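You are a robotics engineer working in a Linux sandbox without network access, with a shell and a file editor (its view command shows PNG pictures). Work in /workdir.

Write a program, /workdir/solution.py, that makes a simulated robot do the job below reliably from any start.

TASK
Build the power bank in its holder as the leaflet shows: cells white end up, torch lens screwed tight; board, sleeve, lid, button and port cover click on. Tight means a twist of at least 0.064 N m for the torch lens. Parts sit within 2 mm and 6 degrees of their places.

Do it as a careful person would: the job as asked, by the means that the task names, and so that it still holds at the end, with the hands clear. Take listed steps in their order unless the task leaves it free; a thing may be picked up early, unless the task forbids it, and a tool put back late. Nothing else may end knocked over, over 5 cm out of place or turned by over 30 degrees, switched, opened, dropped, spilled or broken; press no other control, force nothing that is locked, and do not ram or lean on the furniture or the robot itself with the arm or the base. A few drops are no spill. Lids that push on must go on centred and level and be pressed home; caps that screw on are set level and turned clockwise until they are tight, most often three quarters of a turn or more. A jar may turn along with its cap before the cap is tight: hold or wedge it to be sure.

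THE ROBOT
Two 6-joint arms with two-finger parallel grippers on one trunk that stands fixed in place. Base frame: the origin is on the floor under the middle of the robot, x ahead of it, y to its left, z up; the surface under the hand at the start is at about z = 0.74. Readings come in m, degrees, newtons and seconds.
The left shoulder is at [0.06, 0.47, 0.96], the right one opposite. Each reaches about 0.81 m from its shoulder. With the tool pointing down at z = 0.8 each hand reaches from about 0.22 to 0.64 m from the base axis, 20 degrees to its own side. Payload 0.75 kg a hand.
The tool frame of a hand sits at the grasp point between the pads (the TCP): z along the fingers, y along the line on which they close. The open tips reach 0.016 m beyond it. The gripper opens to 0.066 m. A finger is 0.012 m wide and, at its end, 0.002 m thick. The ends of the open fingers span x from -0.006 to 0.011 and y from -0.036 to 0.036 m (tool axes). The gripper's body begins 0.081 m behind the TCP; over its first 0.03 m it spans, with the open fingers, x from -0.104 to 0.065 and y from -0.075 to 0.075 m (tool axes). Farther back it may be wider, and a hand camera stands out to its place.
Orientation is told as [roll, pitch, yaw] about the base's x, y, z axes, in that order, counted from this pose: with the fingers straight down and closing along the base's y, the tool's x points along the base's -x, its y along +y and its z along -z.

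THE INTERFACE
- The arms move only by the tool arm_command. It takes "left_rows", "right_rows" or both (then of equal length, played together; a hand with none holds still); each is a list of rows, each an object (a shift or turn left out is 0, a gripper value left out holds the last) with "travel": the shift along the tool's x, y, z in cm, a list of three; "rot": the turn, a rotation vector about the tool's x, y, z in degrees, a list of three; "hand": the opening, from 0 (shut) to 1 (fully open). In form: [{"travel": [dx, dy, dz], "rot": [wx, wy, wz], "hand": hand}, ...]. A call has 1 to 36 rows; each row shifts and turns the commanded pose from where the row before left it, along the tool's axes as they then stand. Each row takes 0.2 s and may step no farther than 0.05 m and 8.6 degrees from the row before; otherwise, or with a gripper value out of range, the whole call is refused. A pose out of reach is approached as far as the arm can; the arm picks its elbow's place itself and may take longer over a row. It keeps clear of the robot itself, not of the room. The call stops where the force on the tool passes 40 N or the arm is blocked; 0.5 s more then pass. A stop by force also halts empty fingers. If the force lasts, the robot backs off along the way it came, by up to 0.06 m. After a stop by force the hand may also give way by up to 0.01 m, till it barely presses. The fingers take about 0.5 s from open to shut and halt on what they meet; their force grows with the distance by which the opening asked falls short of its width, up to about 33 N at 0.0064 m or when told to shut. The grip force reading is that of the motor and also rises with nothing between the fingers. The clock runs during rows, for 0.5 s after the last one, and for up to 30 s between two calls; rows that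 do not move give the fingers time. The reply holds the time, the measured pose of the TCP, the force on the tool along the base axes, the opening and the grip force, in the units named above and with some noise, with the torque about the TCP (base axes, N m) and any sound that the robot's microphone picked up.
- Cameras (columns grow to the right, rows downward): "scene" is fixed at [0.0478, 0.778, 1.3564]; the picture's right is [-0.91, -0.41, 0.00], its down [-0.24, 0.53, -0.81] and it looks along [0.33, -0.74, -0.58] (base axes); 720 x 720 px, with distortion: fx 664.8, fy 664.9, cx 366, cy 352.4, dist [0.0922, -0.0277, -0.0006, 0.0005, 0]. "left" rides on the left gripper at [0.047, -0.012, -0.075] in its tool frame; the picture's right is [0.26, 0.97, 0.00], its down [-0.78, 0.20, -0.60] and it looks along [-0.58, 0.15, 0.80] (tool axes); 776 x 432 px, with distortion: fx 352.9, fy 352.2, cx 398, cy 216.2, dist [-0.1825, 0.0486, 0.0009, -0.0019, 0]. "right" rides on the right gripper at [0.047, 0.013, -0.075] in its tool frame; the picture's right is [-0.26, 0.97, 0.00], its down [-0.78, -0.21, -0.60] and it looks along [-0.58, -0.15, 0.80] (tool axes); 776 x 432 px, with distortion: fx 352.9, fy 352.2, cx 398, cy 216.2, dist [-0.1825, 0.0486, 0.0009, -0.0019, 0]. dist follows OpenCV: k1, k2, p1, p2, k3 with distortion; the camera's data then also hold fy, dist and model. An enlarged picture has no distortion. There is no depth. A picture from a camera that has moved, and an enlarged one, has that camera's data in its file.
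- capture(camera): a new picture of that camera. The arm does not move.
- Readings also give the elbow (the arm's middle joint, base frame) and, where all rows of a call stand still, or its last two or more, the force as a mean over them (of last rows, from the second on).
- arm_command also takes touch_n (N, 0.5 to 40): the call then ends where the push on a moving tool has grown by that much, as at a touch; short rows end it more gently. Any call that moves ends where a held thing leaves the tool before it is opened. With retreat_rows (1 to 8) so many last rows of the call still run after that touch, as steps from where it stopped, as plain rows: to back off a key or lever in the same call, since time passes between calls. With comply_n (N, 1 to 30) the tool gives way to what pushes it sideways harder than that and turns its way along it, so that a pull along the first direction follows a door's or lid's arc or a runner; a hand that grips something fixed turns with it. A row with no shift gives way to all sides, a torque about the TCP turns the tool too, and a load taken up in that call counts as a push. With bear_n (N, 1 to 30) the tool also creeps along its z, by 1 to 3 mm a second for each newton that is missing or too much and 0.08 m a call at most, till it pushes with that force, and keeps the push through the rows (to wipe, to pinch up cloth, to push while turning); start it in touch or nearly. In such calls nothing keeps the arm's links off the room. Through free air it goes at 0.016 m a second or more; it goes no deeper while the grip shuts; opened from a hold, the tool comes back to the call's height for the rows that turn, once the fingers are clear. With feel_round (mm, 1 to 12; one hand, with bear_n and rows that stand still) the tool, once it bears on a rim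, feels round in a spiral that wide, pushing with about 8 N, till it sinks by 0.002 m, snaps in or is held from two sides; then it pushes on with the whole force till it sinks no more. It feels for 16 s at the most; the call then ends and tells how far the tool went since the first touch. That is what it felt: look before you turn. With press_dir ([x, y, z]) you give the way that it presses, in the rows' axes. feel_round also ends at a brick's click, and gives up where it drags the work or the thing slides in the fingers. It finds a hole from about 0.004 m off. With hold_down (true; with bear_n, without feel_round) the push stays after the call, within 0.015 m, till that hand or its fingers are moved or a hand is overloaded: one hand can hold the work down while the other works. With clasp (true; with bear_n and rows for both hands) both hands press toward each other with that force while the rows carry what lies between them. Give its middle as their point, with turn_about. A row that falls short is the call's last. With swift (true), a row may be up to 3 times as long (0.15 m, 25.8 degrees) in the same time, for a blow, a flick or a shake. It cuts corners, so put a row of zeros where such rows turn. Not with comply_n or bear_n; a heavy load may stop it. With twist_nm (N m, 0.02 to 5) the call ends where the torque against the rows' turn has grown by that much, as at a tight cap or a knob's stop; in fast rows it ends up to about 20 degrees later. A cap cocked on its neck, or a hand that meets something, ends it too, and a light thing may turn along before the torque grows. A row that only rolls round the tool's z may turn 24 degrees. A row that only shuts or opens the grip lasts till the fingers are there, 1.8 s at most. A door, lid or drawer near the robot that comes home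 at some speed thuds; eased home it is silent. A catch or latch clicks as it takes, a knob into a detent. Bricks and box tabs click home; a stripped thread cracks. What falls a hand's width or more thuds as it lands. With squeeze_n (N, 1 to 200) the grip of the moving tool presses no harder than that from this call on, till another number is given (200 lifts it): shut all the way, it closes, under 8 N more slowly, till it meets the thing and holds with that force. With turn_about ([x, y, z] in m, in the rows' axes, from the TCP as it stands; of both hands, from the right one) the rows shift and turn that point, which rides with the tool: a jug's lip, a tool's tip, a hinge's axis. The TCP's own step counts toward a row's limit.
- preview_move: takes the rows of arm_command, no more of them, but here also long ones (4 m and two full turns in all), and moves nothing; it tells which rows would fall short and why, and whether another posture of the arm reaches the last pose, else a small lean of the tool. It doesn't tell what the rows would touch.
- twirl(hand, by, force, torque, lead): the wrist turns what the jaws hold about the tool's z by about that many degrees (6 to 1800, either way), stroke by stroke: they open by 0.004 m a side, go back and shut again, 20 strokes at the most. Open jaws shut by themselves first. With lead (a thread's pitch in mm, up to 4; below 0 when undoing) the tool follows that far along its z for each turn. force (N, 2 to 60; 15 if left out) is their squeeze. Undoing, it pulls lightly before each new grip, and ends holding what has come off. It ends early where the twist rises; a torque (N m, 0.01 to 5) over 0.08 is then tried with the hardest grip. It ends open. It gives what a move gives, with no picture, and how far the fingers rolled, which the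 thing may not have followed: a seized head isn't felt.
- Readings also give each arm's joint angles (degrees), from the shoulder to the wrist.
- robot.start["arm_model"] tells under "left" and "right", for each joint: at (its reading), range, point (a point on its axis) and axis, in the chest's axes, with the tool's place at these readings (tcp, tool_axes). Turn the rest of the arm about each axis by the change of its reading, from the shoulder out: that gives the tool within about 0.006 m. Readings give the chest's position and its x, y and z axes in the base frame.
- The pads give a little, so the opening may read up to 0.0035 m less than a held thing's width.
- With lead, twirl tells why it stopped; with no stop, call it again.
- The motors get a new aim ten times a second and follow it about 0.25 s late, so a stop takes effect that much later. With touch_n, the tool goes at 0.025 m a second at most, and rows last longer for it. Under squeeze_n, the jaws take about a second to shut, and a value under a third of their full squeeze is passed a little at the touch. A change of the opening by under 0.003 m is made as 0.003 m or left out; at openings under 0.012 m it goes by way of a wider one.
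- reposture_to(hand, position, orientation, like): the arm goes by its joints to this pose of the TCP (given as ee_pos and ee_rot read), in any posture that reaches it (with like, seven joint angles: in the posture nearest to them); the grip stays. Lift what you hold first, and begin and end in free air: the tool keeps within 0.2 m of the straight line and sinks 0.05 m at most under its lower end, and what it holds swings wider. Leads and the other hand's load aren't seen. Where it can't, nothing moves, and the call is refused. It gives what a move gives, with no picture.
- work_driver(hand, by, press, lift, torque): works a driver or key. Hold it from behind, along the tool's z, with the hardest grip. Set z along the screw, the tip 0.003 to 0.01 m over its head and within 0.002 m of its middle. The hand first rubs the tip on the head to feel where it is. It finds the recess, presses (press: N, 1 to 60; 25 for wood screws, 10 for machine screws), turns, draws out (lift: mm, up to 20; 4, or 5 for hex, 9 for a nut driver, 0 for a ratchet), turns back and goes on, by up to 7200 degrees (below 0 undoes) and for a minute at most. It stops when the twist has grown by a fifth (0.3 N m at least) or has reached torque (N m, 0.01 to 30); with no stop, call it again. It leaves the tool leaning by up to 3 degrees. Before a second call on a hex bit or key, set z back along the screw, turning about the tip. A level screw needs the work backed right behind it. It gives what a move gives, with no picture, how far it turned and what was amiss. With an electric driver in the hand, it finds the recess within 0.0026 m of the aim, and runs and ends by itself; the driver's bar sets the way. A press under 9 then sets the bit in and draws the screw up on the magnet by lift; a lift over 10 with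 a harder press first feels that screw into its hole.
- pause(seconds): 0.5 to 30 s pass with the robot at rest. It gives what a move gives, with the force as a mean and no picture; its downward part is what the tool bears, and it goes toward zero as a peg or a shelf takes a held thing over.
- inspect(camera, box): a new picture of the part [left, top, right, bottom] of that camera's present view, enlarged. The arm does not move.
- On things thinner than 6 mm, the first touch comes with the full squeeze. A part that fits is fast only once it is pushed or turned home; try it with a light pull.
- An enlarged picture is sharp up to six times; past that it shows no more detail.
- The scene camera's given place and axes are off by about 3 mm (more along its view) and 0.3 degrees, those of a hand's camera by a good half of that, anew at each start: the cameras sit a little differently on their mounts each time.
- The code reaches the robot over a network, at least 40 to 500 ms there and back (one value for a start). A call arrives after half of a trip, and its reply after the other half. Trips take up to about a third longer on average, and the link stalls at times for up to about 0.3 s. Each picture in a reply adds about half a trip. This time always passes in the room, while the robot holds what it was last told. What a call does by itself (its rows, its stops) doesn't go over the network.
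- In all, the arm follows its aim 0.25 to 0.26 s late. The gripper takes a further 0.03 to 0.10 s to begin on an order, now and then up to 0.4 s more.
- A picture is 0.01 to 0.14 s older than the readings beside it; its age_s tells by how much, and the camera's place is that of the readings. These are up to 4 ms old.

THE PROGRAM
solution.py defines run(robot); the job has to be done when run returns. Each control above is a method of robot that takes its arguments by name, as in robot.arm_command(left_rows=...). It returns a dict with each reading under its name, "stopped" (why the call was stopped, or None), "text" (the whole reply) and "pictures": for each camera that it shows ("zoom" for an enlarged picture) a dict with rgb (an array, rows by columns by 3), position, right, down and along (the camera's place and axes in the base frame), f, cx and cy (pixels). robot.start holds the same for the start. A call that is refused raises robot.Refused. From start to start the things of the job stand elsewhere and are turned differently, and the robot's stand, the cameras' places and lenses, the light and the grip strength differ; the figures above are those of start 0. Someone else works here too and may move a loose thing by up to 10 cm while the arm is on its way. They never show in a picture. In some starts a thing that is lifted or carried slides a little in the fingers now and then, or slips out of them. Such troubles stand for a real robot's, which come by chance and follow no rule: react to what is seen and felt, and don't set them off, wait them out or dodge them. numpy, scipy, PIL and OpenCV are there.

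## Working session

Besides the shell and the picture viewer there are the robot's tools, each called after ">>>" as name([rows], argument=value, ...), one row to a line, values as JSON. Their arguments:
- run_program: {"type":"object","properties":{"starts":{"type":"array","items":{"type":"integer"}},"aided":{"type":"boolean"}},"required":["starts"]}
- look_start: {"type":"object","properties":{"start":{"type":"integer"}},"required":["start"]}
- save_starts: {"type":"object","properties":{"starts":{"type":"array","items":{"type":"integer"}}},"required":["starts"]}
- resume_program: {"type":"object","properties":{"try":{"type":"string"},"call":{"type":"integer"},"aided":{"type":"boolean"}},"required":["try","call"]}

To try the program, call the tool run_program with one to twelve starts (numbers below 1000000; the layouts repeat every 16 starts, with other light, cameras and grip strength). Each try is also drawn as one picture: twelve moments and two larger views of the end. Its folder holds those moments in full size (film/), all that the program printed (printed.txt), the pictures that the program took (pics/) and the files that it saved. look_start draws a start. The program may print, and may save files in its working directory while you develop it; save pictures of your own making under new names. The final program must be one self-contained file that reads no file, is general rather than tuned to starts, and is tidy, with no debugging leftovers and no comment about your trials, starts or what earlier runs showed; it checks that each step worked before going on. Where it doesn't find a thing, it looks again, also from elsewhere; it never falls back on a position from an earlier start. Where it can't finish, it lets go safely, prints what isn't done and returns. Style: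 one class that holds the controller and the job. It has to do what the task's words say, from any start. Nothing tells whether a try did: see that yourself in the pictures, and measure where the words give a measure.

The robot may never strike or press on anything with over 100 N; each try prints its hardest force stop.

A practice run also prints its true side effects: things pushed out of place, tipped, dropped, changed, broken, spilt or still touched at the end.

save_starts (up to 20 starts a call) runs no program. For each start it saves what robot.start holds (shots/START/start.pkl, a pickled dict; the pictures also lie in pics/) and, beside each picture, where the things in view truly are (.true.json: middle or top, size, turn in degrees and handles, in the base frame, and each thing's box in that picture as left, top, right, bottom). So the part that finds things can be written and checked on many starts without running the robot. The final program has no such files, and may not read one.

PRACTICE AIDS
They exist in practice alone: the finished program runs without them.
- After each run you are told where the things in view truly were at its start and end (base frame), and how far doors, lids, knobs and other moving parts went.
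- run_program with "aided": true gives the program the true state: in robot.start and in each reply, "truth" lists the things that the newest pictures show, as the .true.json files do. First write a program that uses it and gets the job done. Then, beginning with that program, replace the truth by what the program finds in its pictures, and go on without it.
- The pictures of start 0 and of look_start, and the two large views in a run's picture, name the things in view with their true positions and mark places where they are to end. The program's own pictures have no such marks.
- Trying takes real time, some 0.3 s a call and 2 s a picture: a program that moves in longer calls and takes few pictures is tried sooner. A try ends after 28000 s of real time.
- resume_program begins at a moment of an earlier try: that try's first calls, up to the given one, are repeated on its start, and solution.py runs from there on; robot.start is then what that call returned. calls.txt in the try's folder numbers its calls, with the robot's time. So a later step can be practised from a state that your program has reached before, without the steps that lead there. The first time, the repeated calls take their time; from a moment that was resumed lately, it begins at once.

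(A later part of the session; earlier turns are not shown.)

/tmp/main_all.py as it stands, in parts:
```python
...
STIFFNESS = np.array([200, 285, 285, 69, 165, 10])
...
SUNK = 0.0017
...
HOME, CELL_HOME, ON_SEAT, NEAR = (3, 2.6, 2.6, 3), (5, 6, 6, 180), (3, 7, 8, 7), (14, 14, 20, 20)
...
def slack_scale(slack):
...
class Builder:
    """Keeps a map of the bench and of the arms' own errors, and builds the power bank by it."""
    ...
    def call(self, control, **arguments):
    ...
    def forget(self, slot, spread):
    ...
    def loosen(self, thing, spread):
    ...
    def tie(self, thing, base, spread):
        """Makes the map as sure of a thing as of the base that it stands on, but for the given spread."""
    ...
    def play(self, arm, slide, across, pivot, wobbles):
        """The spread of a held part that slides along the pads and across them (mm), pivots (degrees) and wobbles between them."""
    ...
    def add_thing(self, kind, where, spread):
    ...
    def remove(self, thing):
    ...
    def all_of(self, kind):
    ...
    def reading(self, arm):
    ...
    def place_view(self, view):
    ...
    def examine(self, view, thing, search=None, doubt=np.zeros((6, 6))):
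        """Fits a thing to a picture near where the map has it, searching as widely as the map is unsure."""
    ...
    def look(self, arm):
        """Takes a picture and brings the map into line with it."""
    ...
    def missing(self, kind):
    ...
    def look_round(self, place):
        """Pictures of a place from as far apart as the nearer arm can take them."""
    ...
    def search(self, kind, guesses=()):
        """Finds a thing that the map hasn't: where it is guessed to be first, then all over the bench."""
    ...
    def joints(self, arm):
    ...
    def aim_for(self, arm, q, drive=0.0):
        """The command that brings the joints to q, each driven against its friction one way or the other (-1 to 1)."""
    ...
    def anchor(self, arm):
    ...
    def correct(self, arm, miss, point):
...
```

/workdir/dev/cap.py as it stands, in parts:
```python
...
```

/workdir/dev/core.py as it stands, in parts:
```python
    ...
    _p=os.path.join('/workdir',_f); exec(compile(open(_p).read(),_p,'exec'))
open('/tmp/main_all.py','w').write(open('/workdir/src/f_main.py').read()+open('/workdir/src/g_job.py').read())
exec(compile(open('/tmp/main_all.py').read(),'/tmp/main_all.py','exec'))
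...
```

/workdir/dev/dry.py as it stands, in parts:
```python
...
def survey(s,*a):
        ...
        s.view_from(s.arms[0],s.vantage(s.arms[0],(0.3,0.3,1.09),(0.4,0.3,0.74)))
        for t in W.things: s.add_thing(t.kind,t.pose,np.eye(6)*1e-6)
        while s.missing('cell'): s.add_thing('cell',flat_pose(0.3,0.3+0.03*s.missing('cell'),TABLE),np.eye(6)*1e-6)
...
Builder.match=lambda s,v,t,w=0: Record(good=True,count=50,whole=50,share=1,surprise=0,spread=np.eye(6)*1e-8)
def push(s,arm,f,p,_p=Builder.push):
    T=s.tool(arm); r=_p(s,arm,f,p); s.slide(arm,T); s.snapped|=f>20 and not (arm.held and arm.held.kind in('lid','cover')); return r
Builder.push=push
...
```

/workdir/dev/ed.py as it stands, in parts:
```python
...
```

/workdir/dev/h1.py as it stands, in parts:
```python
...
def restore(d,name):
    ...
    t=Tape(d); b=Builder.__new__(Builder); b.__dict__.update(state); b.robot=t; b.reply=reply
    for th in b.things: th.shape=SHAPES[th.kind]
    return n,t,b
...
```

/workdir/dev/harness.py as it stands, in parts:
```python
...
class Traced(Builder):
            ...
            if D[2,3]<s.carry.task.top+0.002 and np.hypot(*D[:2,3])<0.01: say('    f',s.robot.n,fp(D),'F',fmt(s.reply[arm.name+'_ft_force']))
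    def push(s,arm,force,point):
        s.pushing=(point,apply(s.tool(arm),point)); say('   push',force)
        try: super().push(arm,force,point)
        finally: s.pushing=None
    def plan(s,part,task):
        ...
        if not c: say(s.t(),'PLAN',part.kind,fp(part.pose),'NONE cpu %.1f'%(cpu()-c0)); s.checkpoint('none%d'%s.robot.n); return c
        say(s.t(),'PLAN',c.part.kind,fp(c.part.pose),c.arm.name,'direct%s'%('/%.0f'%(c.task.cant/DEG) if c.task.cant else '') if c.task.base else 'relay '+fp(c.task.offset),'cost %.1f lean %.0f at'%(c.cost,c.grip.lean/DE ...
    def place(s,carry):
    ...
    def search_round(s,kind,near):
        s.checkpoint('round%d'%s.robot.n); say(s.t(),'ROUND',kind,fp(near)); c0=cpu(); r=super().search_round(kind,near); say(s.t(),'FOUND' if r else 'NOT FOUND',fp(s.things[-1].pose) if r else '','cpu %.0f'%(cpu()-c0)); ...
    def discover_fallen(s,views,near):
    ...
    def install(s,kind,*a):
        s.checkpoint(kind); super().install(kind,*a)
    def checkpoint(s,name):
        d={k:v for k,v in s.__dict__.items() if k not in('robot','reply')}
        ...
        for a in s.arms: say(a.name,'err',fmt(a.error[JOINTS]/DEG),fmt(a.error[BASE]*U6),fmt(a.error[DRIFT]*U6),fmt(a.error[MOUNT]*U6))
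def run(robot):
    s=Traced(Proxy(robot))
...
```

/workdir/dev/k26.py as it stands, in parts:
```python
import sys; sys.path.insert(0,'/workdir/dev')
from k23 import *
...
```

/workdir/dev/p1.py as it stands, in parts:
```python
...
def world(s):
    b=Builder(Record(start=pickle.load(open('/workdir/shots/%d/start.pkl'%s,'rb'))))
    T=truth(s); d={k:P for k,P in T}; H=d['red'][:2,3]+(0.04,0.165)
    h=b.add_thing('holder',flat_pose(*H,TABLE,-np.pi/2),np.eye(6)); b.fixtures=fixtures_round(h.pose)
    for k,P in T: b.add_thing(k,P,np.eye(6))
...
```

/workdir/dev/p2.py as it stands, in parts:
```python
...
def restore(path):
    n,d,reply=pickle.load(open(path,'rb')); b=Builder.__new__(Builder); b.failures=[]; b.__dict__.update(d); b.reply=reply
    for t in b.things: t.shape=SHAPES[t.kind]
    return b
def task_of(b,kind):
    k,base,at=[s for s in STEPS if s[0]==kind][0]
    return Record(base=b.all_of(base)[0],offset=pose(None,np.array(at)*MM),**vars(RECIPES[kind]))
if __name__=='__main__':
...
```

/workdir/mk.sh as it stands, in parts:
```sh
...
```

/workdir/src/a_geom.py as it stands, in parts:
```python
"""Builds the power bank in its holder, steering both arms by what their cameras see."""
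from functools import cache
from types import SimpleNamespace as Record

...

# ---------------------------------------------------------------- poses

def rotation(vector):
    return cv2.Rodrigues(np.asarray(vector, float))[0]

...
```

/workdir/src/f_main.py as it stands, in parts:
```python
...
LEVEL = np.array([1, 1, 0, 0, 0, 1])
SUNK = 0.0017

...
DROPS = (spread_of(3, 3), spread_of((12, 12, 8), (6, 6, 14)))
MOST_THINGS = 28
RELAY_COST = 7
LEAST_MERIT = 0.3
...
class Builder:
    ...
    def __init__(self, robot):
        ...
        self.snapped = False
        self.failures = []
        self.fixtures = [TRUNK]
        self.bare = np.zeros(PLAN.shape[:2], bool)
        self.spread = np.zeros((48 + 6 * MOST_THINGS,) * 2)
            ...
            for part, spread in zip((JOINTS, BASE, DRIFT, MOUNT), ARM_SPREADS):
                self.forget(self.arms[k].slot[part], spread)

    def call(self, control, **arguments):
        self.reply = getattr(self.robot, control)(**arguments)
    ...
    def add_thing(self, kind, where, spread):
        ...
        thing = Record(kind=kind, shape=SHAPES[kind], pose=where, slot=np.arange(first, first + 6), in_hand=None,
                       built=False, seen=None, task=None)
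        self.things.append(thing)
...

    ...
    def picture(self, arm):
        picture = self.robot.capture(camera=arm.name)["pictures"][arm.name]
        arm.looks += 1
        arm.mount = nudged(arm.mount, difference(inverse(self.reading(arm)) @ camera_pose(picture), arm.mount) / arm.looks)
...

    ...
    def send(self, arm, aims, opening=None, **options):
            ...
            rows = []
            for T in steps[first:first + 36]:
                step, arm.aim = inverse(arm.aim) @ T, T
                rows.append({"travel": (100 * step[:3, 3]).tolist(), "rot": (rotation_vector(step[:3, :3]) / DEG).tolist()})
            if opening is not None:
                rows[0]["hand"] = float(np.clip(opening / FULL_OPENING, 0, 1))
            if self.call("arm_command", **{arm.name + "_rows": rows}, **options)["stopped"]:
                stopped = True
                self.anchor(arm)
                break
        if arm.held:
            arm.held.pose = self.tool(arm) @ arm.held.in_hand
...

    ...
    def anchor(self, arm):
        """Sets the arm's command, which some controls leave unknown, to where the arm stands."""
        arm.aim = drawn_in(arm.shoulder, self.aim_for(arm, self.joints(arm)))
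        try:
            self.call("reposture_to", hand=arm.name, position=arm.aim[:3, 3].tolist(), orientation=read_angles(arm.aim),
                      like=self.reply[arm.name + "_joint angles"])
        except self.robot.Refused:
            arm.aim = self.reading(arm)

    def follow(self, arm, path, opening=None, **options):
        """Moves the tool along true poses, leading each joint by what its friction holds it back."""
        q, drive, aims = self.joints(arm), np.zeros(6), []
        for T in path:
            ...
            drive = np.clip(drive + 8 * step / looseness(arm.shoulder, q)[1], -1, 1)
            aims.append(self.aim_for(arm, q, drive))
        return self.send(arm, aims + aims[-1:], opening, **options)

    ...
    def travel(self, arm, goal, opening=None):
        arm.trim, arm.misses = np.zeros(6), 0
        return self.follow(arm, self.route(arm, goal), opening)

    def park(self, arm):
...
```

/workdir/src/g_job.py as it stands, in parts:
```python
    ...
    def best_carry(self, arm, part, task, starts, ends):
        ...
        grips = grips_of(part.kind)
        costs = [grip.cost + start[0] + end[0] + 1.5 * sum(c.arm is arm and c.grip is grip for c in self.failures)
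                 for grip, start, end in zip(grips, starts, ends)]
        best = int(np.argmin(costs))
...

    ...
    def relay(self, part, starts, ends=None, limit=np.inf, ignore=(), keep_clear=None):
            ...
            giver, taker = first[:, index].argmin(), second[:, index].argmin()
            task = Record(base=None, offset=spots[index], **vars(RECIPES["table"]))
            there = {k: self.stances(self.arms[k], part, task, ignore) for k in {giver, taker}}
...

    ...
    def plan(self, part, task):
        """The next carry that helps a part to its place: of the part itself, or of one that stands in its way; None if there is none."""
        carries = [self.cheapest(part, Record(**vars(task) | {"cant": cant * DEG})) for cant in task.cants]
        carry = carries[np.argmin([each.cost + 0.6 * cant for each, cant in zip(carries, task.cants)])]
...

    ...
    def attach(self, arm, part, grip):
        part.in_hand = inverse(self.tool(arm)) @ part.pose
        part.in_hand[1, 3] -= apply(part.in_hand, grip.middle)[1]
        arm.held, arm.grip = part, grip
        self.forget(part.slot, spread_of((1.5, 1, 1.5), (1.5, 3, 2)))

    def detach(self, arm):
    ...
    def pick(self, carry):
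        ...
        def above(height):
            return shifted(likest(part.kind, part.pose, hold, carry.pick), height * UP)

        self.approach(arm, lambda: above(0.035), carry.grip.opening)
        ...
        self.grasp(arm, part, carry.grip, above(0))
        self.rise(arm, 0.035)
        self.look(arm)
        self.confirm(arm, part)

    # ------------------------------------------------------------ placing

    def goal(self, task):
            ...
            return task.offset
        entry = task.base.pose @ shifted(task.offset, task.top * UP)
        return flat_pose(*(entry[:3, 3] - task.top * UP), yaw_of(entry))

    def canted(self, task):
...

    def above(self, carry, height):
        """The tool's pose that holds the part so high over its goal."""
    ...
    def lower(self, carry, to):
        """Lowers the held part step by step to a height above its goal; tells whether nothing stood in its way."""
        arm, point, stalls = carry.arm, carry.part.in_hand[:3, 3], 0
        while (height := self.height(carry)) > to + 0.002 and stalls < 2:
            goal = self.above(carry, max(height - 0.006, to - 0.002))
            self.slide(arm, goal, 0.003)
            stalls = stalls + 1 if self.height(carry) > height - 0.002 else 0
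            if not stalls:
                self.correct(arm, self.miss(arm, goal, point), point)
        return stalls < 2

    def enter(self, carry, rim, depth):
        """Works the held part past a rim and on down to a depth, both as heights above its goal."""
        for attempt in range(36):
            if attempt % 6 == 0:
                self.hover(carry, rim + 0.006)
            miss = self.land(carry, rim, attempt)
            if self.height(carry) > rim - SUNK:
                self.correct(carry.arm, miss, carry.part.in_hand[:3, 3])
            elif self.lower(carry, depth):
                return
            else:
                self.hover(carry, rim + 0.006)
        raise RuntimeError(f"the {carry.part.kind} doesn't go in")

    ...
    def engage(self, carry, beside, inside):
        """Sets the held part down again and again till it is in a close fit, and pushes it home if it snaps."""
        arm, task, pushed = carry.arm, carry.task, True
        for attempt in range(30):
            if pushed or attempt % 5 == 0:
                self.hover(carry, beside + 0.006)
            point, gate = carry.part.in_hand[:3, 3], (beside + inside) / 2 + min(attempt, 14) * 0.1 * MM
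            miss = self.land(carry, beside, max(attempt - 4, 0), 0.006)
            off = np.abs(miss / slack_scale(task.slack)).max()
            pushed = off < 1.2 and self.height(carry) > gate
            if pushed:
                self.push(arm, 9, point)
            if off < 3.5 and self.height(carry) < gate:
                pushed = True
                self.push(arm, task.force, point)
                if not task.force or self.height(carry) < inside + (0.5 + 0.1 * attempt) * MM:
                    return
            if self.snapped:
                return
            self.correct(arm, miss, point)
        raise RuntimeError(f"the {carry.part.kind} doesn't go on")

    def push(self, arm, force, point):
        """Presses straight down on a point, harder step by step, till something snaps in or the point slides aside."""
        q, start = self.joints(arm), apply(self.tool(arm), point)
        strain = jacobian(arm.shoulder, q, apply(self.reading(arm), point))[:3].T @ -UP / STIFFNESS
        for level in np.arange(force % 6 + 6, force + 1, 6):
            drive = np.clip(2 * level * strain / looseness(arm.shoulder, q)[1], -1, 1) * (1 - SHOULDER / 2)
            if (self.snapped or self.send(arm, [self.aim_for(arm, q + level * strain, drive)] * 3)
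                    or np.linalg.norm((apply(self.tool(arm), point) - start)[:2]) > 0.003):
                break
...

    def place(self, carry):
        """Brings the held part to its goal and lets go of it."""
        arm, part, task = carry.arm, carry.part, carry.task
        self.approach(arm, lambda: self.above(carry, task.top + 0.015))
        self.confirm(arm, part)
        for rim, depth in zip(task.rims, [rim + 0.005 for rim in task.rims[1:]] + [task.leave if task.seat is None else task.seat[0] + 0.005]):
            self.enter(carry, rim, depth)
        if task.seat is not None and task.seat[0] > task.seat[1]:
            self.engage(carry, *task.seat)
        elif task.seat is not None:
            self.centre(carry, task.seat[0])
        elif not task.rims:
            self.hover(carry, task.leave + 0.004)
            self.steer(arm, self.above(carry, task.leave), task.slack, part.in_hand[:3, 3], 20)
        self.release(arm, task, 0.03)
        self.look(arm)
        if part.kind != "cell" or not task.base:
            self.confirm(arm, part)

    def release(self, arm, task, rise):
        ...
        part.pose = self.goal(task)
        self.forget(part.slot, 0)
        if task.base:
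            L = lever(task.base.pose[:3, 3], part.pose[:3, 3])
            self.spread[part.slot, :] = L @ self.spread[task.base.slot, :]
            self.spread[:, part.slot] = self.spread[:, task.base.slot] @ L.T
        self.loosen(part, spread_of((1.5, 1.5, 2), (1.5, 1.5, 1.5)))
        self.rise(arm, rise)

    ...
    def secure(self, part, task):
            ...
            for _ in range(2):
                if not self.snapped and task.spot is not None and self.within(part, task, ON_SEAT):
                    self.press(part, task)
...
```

```bash
cd /workdir; python3 - <<'E'
import sys; sys.path.insert(0,'/workdir/dev')
from ed import edit
edit('a_geom',
("from functools import cache\n","from contextlib import suppress\nfrom functools import cache\n"),
('''

# ---------------------------------------------------------------- poses
''','''

def changed(record, **fields):
    return Record(**vars(record) | fields)


# ---------------------------------------------------------------- poses
'''))
edit('f_main',
('''            for T in steps[first:first + 36]:
                step, arm.aim = inverse(arm.aim) @ T, T
                rows.append({"travel": (100 * step[:3, 3]).tolist(), "rot": (rotation_vector(step[:3, :3]) / DEG).tolist()})
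''','''            for T in steps[first:first + 36]:
                # The robot takes a row to two decimals, so the aim has to add up the rounded rows.
                step = inverse(arm.aim) @ T
                travel, rot = np.round(100 * step[:3, 3], 2), np.round(rotation_vector(step[:3, :3]) / DEG, 2)
                arm.aim = arm.aim @ pose(rotation(rot * DEG), travel / 100)
                rows.append({"travel": travel.tolist(), "rot": rot.tolist()})
'''),
('''            if self.call("arm_command", **{arm.name + "_rows": rows}, **options)["stopped"]:
                stopped = True
                self.anchor(arm)
                break
''','''            stopped = bool(self.call("arm_command", **{arm.name + "_rows": rows}, **options)["stopped"])
            if stopped or "out of reach" in self.reply["text"]:
                arm.aim = self.reading(arm)
                self.anchor(arm)
            if stopped:
                break
'''),
('''        """Sets the arm's command, which some controls leave unknown, to where the arm stands."""
        arm.aim = drawn_in(arm.shoulder, self.aim_for(arm, self.joints(arm)))
        try:
            self.call("reposture_to", hand=arm.name, position=arm.aim[:3, 3].tolist(), orientation=read_angles(arm.aim),
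                      like=self.reply[arm.name + "_joint angles"])
        except self.robot.Refused:
            arm.aim = self.reading(arm)

    def follow(self, arm, path, opening=None, **options):
        """Moves the tool along true poses, leading each joint by what its friction holds it back."""
''','''        """Sets the arm's command, which stops and limits leave unknown, to where the arm stands."""
        aim = drawn_in(arm.shoulder, self.aim_for(arm, self.joints(arm)))
        with suppress(self.robot.Refused):
            self.call("reposture_to", hand=arm.name, position=aim[:3, 3].tolist(), orientation=read_angles(aim),
                      like=self.reply[arm.name + "_joint angles"])
            arm.aim = aim

    def strain(self, arm, point):
        """How far the joints' commands have to lead for a point of the tool to press down with a newton."""
        return jacobian(arm.shoulder, self.joints(arm), apply(self.reading(arm), point))[:3].T @ -UP / STIFFNESS

    def follow(self, arm, path, opening=None, lead=0.0, **options):
        """Moves the tool along true poses, leading each joint by what its friction holds it back."""
'''),
("            aims.append(self.aim_for(arm, q, drive))\n","            aims.append(self.aim_for(arm, q + lead, drive))\n"),
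('''        arm.trim, arm.misses = np.zeros(6), 0
''','''        arm.trim, arm.misses = np.zeros(6), 0
        self.anchor(arm)
'''),
("        self.failures = []\n","        self.failures = []\n        self.rehearsed = set()\n"),
("SUNK = 0.0017","SUNK = 0.0014"),
)
edit('g_job',
('''        costs = [grip.cost + start[0] + end[0] + 1.5 * sum(c.arm is arm and c.grip is grip for c in self.failures)
''','''        tried = [carry.grip for carry in self.failures if carry.arm is arm]
        costs = [grip.cost + start[0] + end[0] + sum(2 * (other is grip) + (abs(other.lean - grip.lean) < 10 * DEG) for other in tried)
'''),
('''Record(**vars(task) | {"cant": cant * DEG})''','''changed(task, cant=cant * DEG)'''),
('''task = Record(base=None, offset=spots[index], **vars(RECIPES["table"]))''','''task = changed(RECIPES["table"], base=None, offset=spots[index])'''),
('''        part.in_hand = inverse(self.tool(arm)) @ part.pose
        part.in_hand[1, 3] -= apply(part.in_hand, grip.middle)[1]
        arm.held, arm.grip = part, grip
        self.forget(part.slot, spread_of((1.5, 1, 1.5), (1.5, 3, 2)))
''','''        """Enters a part in the map as held: the fingers have set it square and midway between them."""
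        tool = self.tool(arm)
        meant = inverse(tool) @ likest(part.kind, part.pose, grip.pose, tool)
        square, pad = rotation(np.cross(meant[:3, 1], (0, 1, 0))), apply(meant, grip.pad)
        part.in_hand = pose(square, pad * (1, 0, 1) - square @ pad) @ inverse(tool) @ part.pose
        arm.held, arm.grip = part, grip
        self.forget(part.slot, self.play(arm, 1.5, 0.4, 3, 1))
'''),
('''            return shifted(likest(part.kind, part.pose, hold, carry.pick), height * UP)
''','''            T = likest(part.kind, part.pose, hold, carry.pick)
            too_low = TABLE - 0.3 * MM - apply(T, finger_points(carry.grip.opening))[:, 2].min()
            return shifted(T, (height + max(too_low, 0)) * UP)
'''),
('''        self.rise(arm, 0.035)
        self.look(arm)
        self.confirm(arm, part)

''','''        if not self.on_seat(part, carry.task):
            self.rise(arm, 0.035)
        self.look(arm)
        self.confirm(arm, part)

'''),
('''        entry = task.base.pose @ shifted(task.offset, task.top * UP)
        return flat_pose(*(entry[:3, 3] - task.top * UP), yaw_of(entry))
''','''        entry = task.base.pose @ shifted(task.offset, task.entry * UP)
        return flat_pose(*(entry[:3, 3] - task.entry * UP), yaw_of(entry))
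'''),
('''    def above(self, carry, height):''','''    def on_seat(self, part, task):
        """Whether a part that snaps on stands where it only has to be worked home."""
        return task.force and self.within(part, task, ON_SEAT)

    def above(self, carry, height):'''),
('''        """Lowers the held part step by step to a height above its goal; tells whether nothing stood in its way."""
        arm, point, stalls = carry.arm, carry.part.in_hand[:3, 3], 0
        while (height := self.height(carry)) > to + 0.002 and stalls < 2:
            goal = self.above(carry, max(height - 0.006, to - 0.002))
            self.slide(arm, goal, 0.003)
            stalls = stalls + 1 if self.height(carry) > height - 0.002 else 0
            if not stalls:
                self.correct(arm, self.miss(arm, goal, point), point)
        return stalls < 2
''','''        """Lowers the held part straight down, harder where it sticks, to a height above its goal; tells whether it got there."""
        arm, point, stalls = carry.arm, carry.part.in_hand[:3, 3], 0
        line = shifted(self.tool(arm), -self.height(carry) * UP)
        while (height := self.height(carry)) > to + 0.002 and stalls < 3:
            goal = shifted(line, max(height - 0.006, to - 0.002) * UP)
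            self.slide(arm, goal, 0.003, lead=2.5 * stalls * self.strain(arm, point))
            if self.height(carry) > height - 0.002:
                stalls += 1
            elif stalls:
                stalls -= 1
            else:
                self.correct(arm, self.miss(arm, goal, point), point)
        return stalls < 3
'''),
('''        for attempt in range(36):
            if attempt % 6 == 0:
                self.hover(carry, rim + 0.006)
            miss = self.land(carry, rim, attempt)
            if self.height(carry) > rim - SUNK:
                self.correct(carry.arm, miss, carry.part.in_hand[:3, 3])
            elif self.lower(carry, depth):
                return
            else:
                self.hover(carry, rim + 0.006)
''','''        landings, sunk = [rim], False
        for attempt in range(36):
            if sunk or attempt % 3 == 0:
                self.hover(carry, rim + 0.006)
            level = np.clip(np.median(landings), rim - 0.003, rim)
            miss = self.land(carry, level, attempt)
            landings.append(self.height(carry))
            sunk, trim = landings[-1] < level - SUNK, carry.arm.trim
            if sunk and self.lower(carry, depth):
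                return
            carry.arm.trim = trim
            self.correct(carry.arm, miss, carry.part.in_hand[:3, 3])
'''),
('''        arm, task, pushed = carry.arm, carry.task, True
        for attempt in range(30):
            if pushed or attempt % 5 == 0:
                self.hover(carry, beside + 0.006)
            point, gate = carry.part.in_hand[:3, 3], (beside + inside) / 2 + min(attempt, 14) * 0.1 * MM
            miss = self.land(carry, beside, max(attempt - 4, 0), 0.006)
            off = np.abs(miss / slack_scale(task.slack)).max()
            pushed = off < 1.2 and self.height(carry) > gate
            if pushed:
                self.push(arm, 9, point)
            if off < 3.5 and self.height(carry) < gate:
                pushed = True
                self.push(arm, task.force, point)
                if not task.force or self.height(carry) < inside + (0.5 + 0.1 * attempt) * MM:
                    return
''','''        arm, task, pushed = carry.arm, carry.task, True
        mark, highest = carry.part.in_hand[:3, 3], -np.inf
        for attempt in range(36):
            if pushed or attempt % 4 == 0:
                self.hover(carry, beside + 0.006)
            point, gate = carry.part.in_hand[:3, 3], (beside + inside) / 2 + min(attempt, 14) * 0.1 * MM
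            miss = self.land(carry, beside, max(attempt - 4, 0), 0.006)
            off = np.abs(miss / slack_scale(task.slack)).max()
            highest = max(highest, apply(self.reading(arm), mark)[2])
            pushed = off < 1.2 + 0.05 * attempt
            if pushed and self.height(carry) > gate:
                self.push(arm, 9, point)
            sunk = apply(self.reading(arm), mark)[2] < highest - 0.55 * (beside - inside)
            if self.height(carry) < gate if pushed else off < 3.5 and sunk and self.height(carry) < beside - 0.001:
                pushed, highest = True, -np.inf
                self.push(arm, task.force, point, 0.0025)
                if not task.force:
                    return
'''),
('''    def push(self, arm, force, point):
        """Presses straight down on a point, harder step by step, till something snaps in or the point slides aside."""
        q, start = self.joints(arm), apply(self.tool(arm), point)
        strain = jacobian(arm.shoulder, q, apply(self.reading(arm), point))[:3].T @ -UP / STIFFNESS
''','''    def push(self, arm, force, point, travel=0.02):
        """Presses straight down on a point, harder step by step, till something snaps in or the point slides away."""
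        q, start, strain = self.joints(arm), apply(self.tool(arm), point), self.strain(arm, point)
'''),
('''                    or np.linalg.norm((apply(self.tool(arm), point) - start)[:2]) > 0.003):''',
'''                    or np.linalg.norm((way := apply(self.tool(arm), point) - start)[:2]) > 0.003 or -way[2] > travel):'''),
('''        self.approach(arm, lambda: self.above(carry, task.top + 0.015))
        self.confirm(arm, part)
        for rim, depth in zip(task.rims, [rim + 0.005 for rim in task.rims[1:]] + [task.leave if task.seat is None else task.seat[0] + 0.005]):
            self.enter(carry, rim, depth)
        if task.seat is not None and task.seat[0] > task.seat[1]:
            self.engage(carry, *task.seat)
        elif task.seat is not None:
            self.centre(carry, task.seat[0])
        elif not task.rims:
            self.hover(carry, task.leave + 0.004)
            self.steer(arm, self.above(carry, task.leave), task.slack, part.in_hand[:3, 3], 20)
        self.release(arm, task, 0.03)
        self.look(arm)
        if part.kind != "cell" or not task.base:
            self.confirm(arm, part)
''','''        if not self.on_seat(part, task):
            self.bring_down(carry)
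        if task.seat is not None and task.seat[0] > task.seat[1]:
            self.engage(carry, *task.seat)
        elif task.seat is not None:
            self.centre(carry, task.seat[0])
        elif not task.rim:
            self.hover(carry, task.leave + 0.004)
            self.steer(arm, self.above(carry, task.leave), task.slack, part.in_hand[:3, 3], 20)
        self.release(arm, task, 0.03)
        self.look(arm)
        self.confirm(arm, part)
'''),
('''    def place(self, carry):''','''    def bring_down(self, carry):
        """Carries the held part over its goal and works it past the rims on the way down."""
        task, first = carry.task, carry
        if task.over:
            guide = self.all_of(task.over)[0]
            offset = pose(None, (self.goal(task) - guide.pose)[2, 3] * UP)
            first = changed(carry, task=changed(task, base=guide, offset=offset, entry=task.top))
            self.watched.append(guide)
        self.approach(carry.arm, lambda: self.above(first, task.top + 0.015))
        self.confirm(carry.arm, carry.part)
        if task.over:
            self.enter(first, task.top, task.rim + 0.005)
        if task.rim:
            self.enter(carry, task.rim, task.leave if task.seat is None else task.seat[0] + 0.005)

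    def place(self, carry):'''),
('''        self.forget(part.slot, 0)
        if task.base:
            L = lever(task.base.pose[:3, 3], part.pose[:3, 3])
            self.spread[part.slot, :] = L @ self.spread[task.base.slot, :]
            self.spread[:, part.slot] = self.spread[:, task.base.slot] @ L.T
        self.loosen(part, spread_of((1.5, 1.5, 2), (1.5, 1.5, 1.5)))
''','''        self.forget(part.slot, LET_GO)
        if task.base:
            self.tie(part, task.base, LET_GO)
'''),
("if not self.snapped and task.spot is not None and self.within(part, task, ON_SEAT):","if not self.snapped and task.spot is not None and self.on_seat(part, task):"),
)
edit('f_main',("MOST_THINGS = 28\n","LET_GO = spread_of((1.5, 1.5, 2), 1.5)\nMOST_THINGS = 28\n"))
E
sed -n '/    def install/,$p' src/g_job.py | head -5
```

```text
    def install(self, kind, base, at):
        """Takes one step after another, by where the map has the part, till that is in its place."""
        task = Record(base=self.all_of(base)[0], offset=pose(None, np.array(at) * MM), **vars(RECIPES[kind]))
        self.snapped, self.failures, rehearsed, troubles = False, [], kind == "cell", 0
        for _ in range(20):
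```

```bash
cd /workdir; python3 - <<'E'
import sys; sys.path.insert(0,'/workdir/dev')
from ed import edit
s=open('/workdir/src/g_job.py').read()
i=s.index('    def install(self'); j=s.index('def run(robot)')
s=s[:i]+'''    def guesses(self, part, task):
        """Where a part that has got out of hand may have come to rest."""
        goal = self.goal(task)
        if part.kind != task.kind or np.linalg.norm((part.pose - goal)[:2, 3]) > 0.03:
            return [self.settled(part)]
        return [shifted(goal, 0.002 * UP), self.settled(part), shifted(goal, task.entry * UP)]

    def install(self, kind, base, at):
        """Takes one step after another, by where the map has the part, till that is in its place; gives the part."""
        task = changed(RECIPES[kind], kind=kind, base=self.all_of(base)[0], offset=pose(None, np.array(at) * MM))
        self.snapped, self.failures, troubles = False, [], 0
        for _ in range(24):
            parts = self.loose_parts(kind, task)
            part, carry = parts[0], None
            try:
                self.watched = [part, task.base]
                if self.secure(part, task):
                    part.built = True
                    return part
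                carry = next(filter(None, (self.plan(each, task) for each in parts)), None)
                if not carry:
                    raise RuntimeError(f"no hand can bring the {kind} to its place")
                part = carry.part
                self.watched = [part, task.base]
                if carry.task.base and (kind, carry.arm.name) not in self.rehearsed:
                    self.rehearse(carry)
                    self.rehearsed.add((kind, carry.arm.name))
                else:
                    self.pick(carry)
                    self.snapped = False
                    self.place(carry)
            except (RuntimeError, self.robot.Refused) as trouble:
                print(f"Trying again: {trouble}.")
                self.failures += [carry] if carry else []
                self.free_hands()
                if (troubles := troubles + 1) > 7:
                    break
                self.remove(part)
                self.search(part.kind, self.guesses(part, task))
        raise LookupError(f"the {kind} couldn't be fitted")

    def absent_cells(self):
        """Looks at the cells in their frame from all round; drops from the map and gives those that aren't there."""
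        cells = self.watched = self.all_of("cell")
        for cell in cells:
            self.loosen(cell, spread_of(1, 1))
        views = self.look_round(middle_of("deep", self.all_of("deep")[0].pose) + 0.04 * UP)
        for view in views:
            self.place_view(view)
        absent = [cell for cell in cells if all(self.examine(view, cell).share < 0.5 for view in views)]
        for cell in absent:
            self.remove(cell)
        return absent

    def take_stock(self):
        """Maps the bench, with the holder's length along the robot's -y and the tray as a thing that has some play in it."""
        self.survey(SIGNS)
        if self.missing("holder"):
            self.search("holder")
        holder = self.all_of("holder")[0]
        holder.pose, holder.shape = holder.pose @ flat_pose(0, 0, 0, np.pi * (holder.pose[1, 0] > 0)), BARE_HOLDER
        tray = self.add_thing("tray", holder.pose, 0)
        tray.built = True
        self.tie(tray, holder, spread_of((0.5, 0.5, 0.05), (0.05, 0.05, 0.3)))

    def build(self):
        steps, checks = list(STEPS), 0
        try:
            self.take_stock()
            while steps:
                self.install(*steps[0]).step = steps[0]
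                self.cover_up(steps.pop(0)[0])
                if steps and steps[0][0] == "shallow":
                    steps[:0] = [cell.step for cell in self.absent_cells()]
                    if (checks := checks + 1) > 4:
                        raise LookupError("the cells don't stay in their frame")
            print("The power bank is built.")
        except (LookupError, RuntimeError, self.robot.Refused) as trouble:
            print(f"Giving up: {trouble}. Not fitted: {', '.join(step[0] for step in steps)}.")
            self.free_hands()
        for arm in self.arms:
            self.park(arm)

    def cover_up(self, kind):
        """Drops from the map what the part that has just been fitted hides or makes hard to tell."""
        if kind == "sleeve":
            self.things = [thing for thing in self.things if not thing.built or thing.kind == "sleeve"]
        for below in self.all_of({"deep": "tray", "lid": "sleeve"}.get(kind)):
            below.shape = [piece for piece in below.shape if piece.kind == "solid"]


'''+s[j:]
open('/workdir/src/g_job.py','w').write(s)
edit('g_job',
('''            pushed = off < 1.2 + 0.05 * attempt
            if pushed and self.height(carry) > gate:
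                self.push(arm, 9, point)
            sunk = apply(self.reading(arm), mark)[2] < highest - 0.55 * (beside - inside)
            if self.height(carry) < gate if pushed else off < 3.5 and sunk and self.height(carry) < beside - 0.001:
                pushed, highest = True, -np.inf
                self.push(arm, task.force, point, 0.0025)
                if not task.force:
                    return
''','''            pushed = centred = off < 1.2 + 0.05 * attempt
            if centred and self.height(carry) > gate:
                self.push(arm, 9, point)
            sunk = apply(self.reading(arm), mark)[2] < highest - 0.55 * (beside - inside) and self.height(carry) < beside - MM
            if (centred and self.height(carry) < gate) or (sunk and off < 3.5):
                pushed, highest = True, -np.inf
                self.push(arm, task.force, point, 0.0025)
                if not task.force or self.height(carry) < inside + (0.5 + 0.1 * attempt) * MM:
                    return
'''))
edit('f_main',("built=False, seen=None, task=None)","built=False, seen=None, step=None)"),
('''        picture = self.robot.capture(camera=arm.name)["pictures"][arm.name]
''','''        reply = self.robot.capture(camera=arm.name)
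        picture = reply["pictures"][arm.name]
        self.snapped |= "snap" in reply.get("text", "")
'''),
('''                self.forget(self.arms[k].slot[part], spread)
''','''                self.forget(self.arms[k].slot[part], spread)
            self.anchor(self.arms[k])
'''))
edit('dev/harness.py',("fmt(c.grip.middle*1000)","fmt(apply(c.grip.pose,c.grip.pad)*1000)"),
("def push(s,arm,force,point):","def push(s,arm,force,point,*a):"),("try: super().push(arm,force,point)","try: super().push(arm,force,point,*a)"),
("fp(near)); c0","fp(near[0])); c0"),("s.checkpoint(kind); super().install(kind,*a)","s.checkpoint(kind); return super().install(kind,*a)"),
("    def checkpoint(s,name):","""    def absent_cells(s):
        r=super().absent_cells(); say(s.t(),'AUDIT absent',len(r)); return r
    def checkpoint(s,name):"""))
edit('dev/p2.py',("    for t in b.things: t.shape=SHAPES[t.kind]\n","    b.rehearsed=set(); b.fixtures=[TRUNK]+b.fixtures[-2:]\n"),
("Record(base=b.all_of(base)[0],","Record(kind=kind,base=(b.all_of(base) or b.all_of('holder'))[0],"))
import re
for f in('p2','p3'):
    p='/workdir/dev/%s.py'%f; s=open(p).read(); s=re.sub(r'([\w.]+)\.middle\[0\]',r'apply(\1.pose,\1.pad)[0]',s); open(p,'w').write(s)
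edit('dev/p1.py',("b=Builder(Record(start=pickle.load(open('/workdir/shots/%d/start.pkl'%s,'rb'))))","Builder.anchor=lambda *a:None; b=Builder(Record(start=pickle.load(open('/workdir/shots/%d/start.pkl'%s,'rb'))))"),
("b.fixtures=fixtures_round(h.pose)","b.fixtures+=fixtures_round(h.pose); h.shape=BARE_HOLDER; b.add_thing('tray',h.pose,np.eye(6)).built=True"))
edit('dev/dry.py',("for t in W.things: s.add_thing(t.kind,t.pose,np.eye(6)*1e-6)","for t in W.things: t.kind=='tray' or s.add_thing(t.kind,t.pose,np.eye(6)*1e-6)"),
("def push(s,arm,f,p,_p=Builder.push):","Builder.examine=lambda *a: Record(share=1)\ndef push(s,arm,f,p,*a,_p=Builder.push):"),("r=_p(s,arm,f,p)","r=_p(s,arm,f,p,*a)"))
E
./mk.sh dev/harness.py dev/cap.py; (python3 dev/dry.py 0 | tail -12) ; grep -c . /tmp/dry/log.txt; grep "PRINT\|AUDIT" /tmp/dry/log.txt
```

```text
    p 617 [-2.6 1.7 -10.1] F [-0.4 0.1 -0.2]
    p 618 [-2.1 1.2 -10.1] F [-0.4 0.1 -0.2]
    p 619 [0.6 -0.4 -0.0] F [-0.4 0.1 -0.2]
    f 620 [-0.0 0.1 -2.0 -0.5 0.4 30.0] F [-0.4 0.1 -0.2]
622 818s look l lid:50/1.00/0 button:50/1.00/0 
622 818s REL button [0.0 0.0 0.0 0.0 0.0 0.0] snapped
622 818s SEC button True [0.0 0.0 0.0 0.0 0.0 0.0]
PRINT The power bank is built.
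left err [0.0 0.0 0.0 0.0 0.0 0.0] [0.0 0.0 0.0 0.0 0.0 0.0] [0.0 0.0 0.0 0.0 0.0 0.0] [0.0 0.0 0.0 0.0 0.0 0.0]
right err [0.0 0.0 0.0 0.0 0.0 0.0] [0.0 0.0 0.0 0.0 0.0 0.0] [0.0 0.0 0.0 0.0 0.0 0.0] [0.0 0.0 0.0 0.0 0.0 0.0]
625 827s END cpu 25

448
285 309s AUDIT absent 0
PRINT The power bank is built.
PRINT 0.0 0.0 0.0 0.0 0.0 0.0]
PRINT The power bank is built.
```

```bash
cd /workdir; sed -i 's/    for th in b.things: th.shape=SHAPES\[th.kind\]/    for th in b.things: th.shape=SHAPES[th.kind]\n    b.snapped=False/' dev/h1.py; python3 dev/h1.py 48 50 52 57 58 56;  python3 dev/p1.py 0 1 2 3 4 5 6 7 > /tmp/pa.txt & python3 dev/p1.py 8 9 10 11 12 13 14 15 > /tmp/pb.txt; wait; cat /tmp/pa.txt /tmp/pb.txt
```

```text
48 51 (266, np.float64(0.89), 2, '[-1.2 -1.0 0.1 -0.1 0.3 0.0]')
48 53 (284, np.float64(0.89), 2, '[-0.3 0.3 0.3 0.1 0.1 0.1]')
50 51 (272, np.float64(0.93), 4, '[-0.1 -0.1 0.3 0.1 0.4 -0.1]')
50 53 (283, np.float64(0.88), 3, '[-0.1 0.4 0.5 0.0 0.1 -0.0]')
52 50 (352, np.float64(0.97), 2, '[2.4 -0.3 1.0 0.1 -0.0 0.0]')
52 52 (208, np.float64(0.96), 2, '[0.2 0.1 0.5 -0.0 -0.1 0.0]')
57 51 (263, np.float64(0.88), 3, '[0.1 1.0 0.3 0.2 0.2 -0.1]')
57 53 (282, np.float64(0.86), 2, '[0.1 0.4 0.1 0.1 0.1 0.0]')
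58 52 (352, np.float64(0.89), 1, '[-1.0 1.0 -1.3 0.2 0.2 -0.0]')
58 54 (208, np.float64(0.98), 1, '[-0.1 -0.2 0.0 -0.0 -0.1 -0.1]')
56 50 (238, np.float64(0.87), 3, '[2.7 -0.1 0.3 -0.2 0.1 -0.0]')
56 52 (258, np.float64(0.8), 4, '[0.1 -0.1 -0.0 -0.2 0.2 -0.2]')
0 blu L-8/2|dee L0/1|sha R40/5|red L-24/4|boa R-40/7|sle R-16/8 L0/0|lid R40/5|len L0/0|cov L0/2|but L8/2 cpu 13
1 blu L16/3|dee L16/1|sha R-16/10 L16/1|red R-16/10 L16/2|boa R8/7sle R40/17* L16/1|sle R24/10 L16/1|lid R24/10 L-16/2|len L-8/1|cov L24/3|but L16/2 cpu 27
2 blu L-8/2|dee L8/0|sha R32/3|red R32/3|boa R0/9 L0/1|sle R32/3|lid R32/3|len L0/0|cov L0/1|but L8/2 cpu 16
3 blu R32/4|dee L-8/1|sha R32/2|red R32/3|boa R-32/8|sle R32/3|lid R32/2|len L0/1|cov L16/3|but L16/2 cpu 12
4 blu R32/4|dee L-24/4|sha R32/2|red R32/3|boa R-24/22* L32/2|sle R32/3|lid R32/3|len L16/2|cov L40/5|but L24/3 cpu 11
5 blu L-8/2|dee L0/1|sha R24/10 L0/0|red L32/4|boa L16/15* L0/1|sle R-32/10 L-8/1|lid R24/10 L0/1|len L0/0|cov L8/3|but L8/2 cpu 21
6 blu L-8/3|dee L0/1|sha R40/6|red R48/6|boa R40/6|sle R-8/14* L-8/1|lid R40/5|len L0/0|cov L16/3|but L8/2 cpu 13
7 blu L0/7dee L-8/8cel L-8/8cel L-8/8cel L0/7cel L0/7cel L0/8cel L-8/7cel L48/13c4|dee L40/7c4|sha R-8/16 L40/7|red R-8/14 L40/6|boa R24/21* L40/7|sle R-8/14 L48/7|lid R16/15 L40/7|len L32/3|cov L8/16 R48/9|but NONE cpu 61
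8 blu R-8/2|dee R-8/1|sha R16/1|red R-8/1|boa R-8/1|sle R16/1|lid R16/1|len L24/2|cov L40/6|but L24/3 cpu 10
9 blu L-8/2|dee L0/0|sha R32/5|red R40/6|boa R-8/9 L8/1|sle R40/5|lid R40/4|len L0/0|cov L16/3|but L8/2 cpu 14
10 blu L24/5|dee L24/4|sha R32/12 L32/2|red R32/14 L24/3|boa R48/21* L32/3|sle R-32/13 L32/3|lid R32/13 L32/3|len L16/2|cov L32/4|but L24/3 cpu 17
11 blu L24/4|dee L16/2|sha R32/12 L24/2|red R40/13 L24/2|boa L-40/6|sle R48/14 L24/2|lid R40/13 L24/2|len L-8/1|cov L24/4|but L16/3 cpu 13
12 blu L-8/2|dee L0/1|sha R40/4|red R40/6|boa R40/9|sle R-16/15* L-8/1|lid R40/4|len L0/0|cov L16/3|but L8/2 cpu 14
13 blu L0/1|dee L8/0|sha R-48/8|red L0/1|boa L-8/2|sle R-16/9 L8/0|lid R40/5|len L0/0|cov L0/1|but L8/2 cpu 16
14 blu L-8/2|dee L8/0|sha R24/2|red R24/3|boa R24/2|sle R24/2|lid R24/2|len L0/0|cov L0/2|but L8/2 cpu 13
15 blu L-32/7|dee L24/3|sha R40/4|red R40/6|boa R-16/19* L32/2|sle R48/4|lid R40/4|len L16/2|cov L40/5|but L24/3 cpu 13
```

```bash
cd /workdir; ls runs/028_*/ck_none*; cat dev/p4.py; for a in "runs/028_start50/$(ls runs/028_start50 | grep none | head -1) cover" "runs/028_start53/$(ls runs/028_start53 | grep none | head -1) board"; do python3 dev/p2.py $a | cut -c1-700 | head -5; python3 dev/p4.py $a | head -12; done
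```

```text
runs/028_start50/ck_none732.pkl
runs/028_start50/ck_none743.pkl
runs/028_start50/ck_none753.pkl
runs/028_start50/ck_none763.pkl
runs/028_start50/ck_none773.pkl
runs/028_start50/ck_none783.pkl
runs/028_start51/ck_none604.pkl
runs/028_start51/ck_none617.pkl
runs/028_start51/ck_none627.pkl
runs/028_start51/ck_none637.pkl
runs/028_start51/ck_none647.pkl
runs/028_start51/ck_none657.pkl
runs/028_start53/ck_none488.pkl
runs/028_start53/ck_none499.pkl
runs/028_start53/ck_none509.pkl
runs/028_start53/ck_none519.pkl
runs/028_start53/ck_none529.pkl
runs/028_start53/ck_none539.pkl
runs/028_start54/ck_none685.pkl
import sys; sys.path.insert(0,'/workdir/dev')
from p2 import *
def why(b,kind,end=False,part=None):
    part=part or [t for t in b.all_of(kind) if not t.built][0]; where=part.pose
    if end: task=task_of(b,kind); where=shifted(b.canted(task),max(task.leave,0)*UP)
    named=[(t.kind,placed_solids(t)) for t in b.things if t is not part]+[('leaflet',b.fixtures[:1]),('wall',b.fixtures[1:])]
    rows=[]
    for arm in b.arms:
        for g,holds in zip(grips_of(kind),holds_of(kind)):
            for T in where@holds:
                q=joints_for(arm.shoulder,T)
                if not upright_enough(T[2,:3]) or wrist_of(T)[0] < 0.2 or abs(q[3]) > 75 * DEG or not 12 * DEG < q[4] < 118 * DEG or abs(q[5]) > 167 * DEG: continue
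                sp=b.spare(arm,T)
                if sp<-0.01: continue
                F,B=apply(T,finger_points(g.opening)),apply(T,BODY_POINTS)
                f=min((clearance(F,s),k) for k,s in named); d=min((clearance(B,s),k) for k,s in named)
                rows.append((min(f[0]-0.0015,d[0]-0.006,sp-SPARE),arm.name[0],'lean %.0f mid %s w%.0f yaw %.0f sp %.0f fing %.1f %s body %.1f %s'%(g.lean/DEG,fmt(g.middle*1000),g.width*1000,yaw_of(T)/DEG,sp*1000,f[0]*1000,f[1],d[0]*1000,d[1])))
    for r in sorted(rows,reverse=True)[:6]: print('%.1f'%(r[0]*1000),*r[1:])
if __name__=='__main__': why(restore(sys.argv[1]),sys.argv[2],len(sys.argv)>3)
[('holder', '[428.5 94.2 739.9 0.1 0.3 -90.4]'), ('rack', '[418.2 314.1 740.6 -0.0 0.0 91.9]'), ('sleeve', '[428.7 94.2 752.1 -0.2 0.6 -90.9]'), ('lid', '[428.4 94.6 827.9 -0.2 0.1 -90.9]'), ('lens', '[429.0 132.6 843.8 0.0 0.0 -90.9]'), ('button', '[317.3 198.5 740.5 -0.2 -0.3 3.9]'), ('cover', '[614.2 343.9 739.7 0.9 3.4 72.6]')]
left start []
left end [(-48, 0, np.float64(2.9)), (-40, 0, np.float64(2.7)), (-32, 0, np.float64(2.4)), (-24, 0, np.float64(2.3)), (-16, 0, np.float64(2.2)), (-8, 0, np.float64(2.2)), (0, 0, np.float64(1.2)), (8, 0, np.float64(2.6)), (16, 0, np.float64(2.6)), (24, 0, np.float64(2.6)), (32, 0, np.float64(2.5)), (40, 0, np.float64(2.4)), (48, 0, np.float64(2.4)), (-48, 0, np.float64(2.6)), (-40, 0, np.float64(2.5)), (-32, 0, np.float64(2.4)), (-24, 0, np.float64(2.4)), (-16, 0, np.float64(2.4)), (-8, 0, np.float64(2.3)), (0, 0, np.float64(1.2)), (8, 0, np.float64(2.8)), (16, 0, np.float64(2.7)), (24, 0, np.float64(2.6)), (32, 0, np.float64(2.6)), (40, 0, np.float64(2.5)), (48, 0, np.float64(2.5))]
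right start []
right end [(-48, 0, np.float64(2.3)), (-40, 0, np.float64(2.3)), (-32, 0, np.float64(2.3)), (-24, 0, np.float64(3.2)), (24, 0, np.float64(3.4)), (32, 0, np.float64(2.6)), (40, 0, np.float64(2.5)), (48, 0, np.float64(2.4)), (-48, 0, np.float64(2.8)), (-40, 0, np.float64(3.4)), (32, 0, np.float64(6.9)), (40, 0, np.float64(3.4)), (48, 0, np.float64(2.8))]
[('deep', '[529.6 148.8 751.1 -0.2 -0.8 -89.9]'), ('blue', '[528.5 149.9 748.8 -0.2 -0.0 -89.1]'), ('red', '[528.4 149.1 816.6 -0.2 0.6 -90.0]'), ('holder', '[529.9 149.1 739.4 -0.3 0.4 -89.7]'), ('shallow', '[528.9 149.5 807.4 0.1 0.2 -89.9]'), ('rack', '[536.7 349.7 740.5 -0.0 -0.0 92.0]'), ('sleeve', '[682.6 -201.0 740.2 -0.2 0.4 19.3]'), ('lid', '[558.5 -202.4 740.2 -0.3 -0.1 -98.1]'), ('board', '[590.3 109.4 740.8 0.1 5.0 83.9]'), ('lens', '[457.3 416.0 739.3 -0.6 0.3 10.7]'), ('button', '[401.5 228.1 740.5 -0.4 -0.2 8.8]'), ('cover', '[413.4 315.5 740.7 -1.6 3.1 83.5]')]
left start []
left end [(-48, 0, np.float64(0.7)), (-48, -15, np.float64(0.7)), (-48, 15, np.float64(0.8)), (-48, -30, np.float64(0.7)), (-48, 30, np.float64(0.9)), (-48, -42, np.float64(0.7)), (-48, 42, np.float64(1.0)), (-40, 0, np.float64(0.6)), (-40, -15, np.float64(0.6)), (-40, 15, np.float64(0.7)), (-40, -30, np.float64(0.7)), (-40, 30, np.float64(0.7)), (-40, -42, np.float64(0.7)), (-40, 42, np.float64(0.7)), (-32, 0, np.float64(0.6)), (-32, -15, np.float64(0.6)), (-32, 15, np.float64(0.6)), (-32, -30, np.float64(0.6)), (-32, 30, np.float64(0.6)), (-32, -42, np.float64(0.6)), (-32, 42, np.float64(0.6)), (-24, 0, np.float64(0.5)), (-24, -15, np.float64(0.5)), (-24, 15, np.float64(0.5)), (-24, -30, n
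right start []
right end []Traceback (most recent call last):
  File "/workdir/dev/p4.py", line 19, in <module>
    if __name__=='__main__': why(restore(sys.argv[1]),sys.argv[2],len(sys.argv)>3)
                             ~~~^^^^^^^^^^^^^^^^^^^^^^^^^^^^^^^^^^^^^^^^^^^^^^^^^^
  File "/workdir/dev/p4.py", line 17, in why
    rows.append((min(f[0]-0.0015,d[0]-0.006,sp-SPARE),arm.name[0],'lean %.0f mid %s w%.0f yaw %.0f sp %.0f fing %.1f %s body %.1f %s'%(g.lean/DEG,fmt(g.middle*1000),g.width*1000,yaw_of(T)/DEG,sp*1000,f[0]*1000,f[1],d[0]*1000,d[1])))
                                                                                                                                                      ^^^^^^^^
AttributeError: 'types.SimpleNamespace' object has no attribute 'middle'
Traceback (most recent call last):
  File "/workdir/dev/p4.py", line 19, in <module>
    if __name__=='__main__': why(restore(sys.argv[1]),sys.argv[2],len(sys.argv)>3)
                             ~~~^^^^^^^^^^^^^^^^^^^^^^^^^^^^^^^^^^^^^^^^^^^^^^^^^^
  File "/workdir/dev/p4.py", line 17, in why
    rows.append((min(f[0]-0.0015,d[0]-0.006,sp-SPARE),arm.name[0],'lean %.0f mid %s w%.0f yaw %.0f sp %.0f fing %.1f %s body %.1f %s'%(g.lean/DEG,fmt(g.middle*1000),g.width*1000,yaw_of(T)/DEG,sp*1000,f[0]*1000,f[1],d[0]*1000,d[1])))
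                                                                                                                                                      ^^^^^^^^
AttributeError: 'types.SimpleNamespace' object has no attribute 'middle'
```

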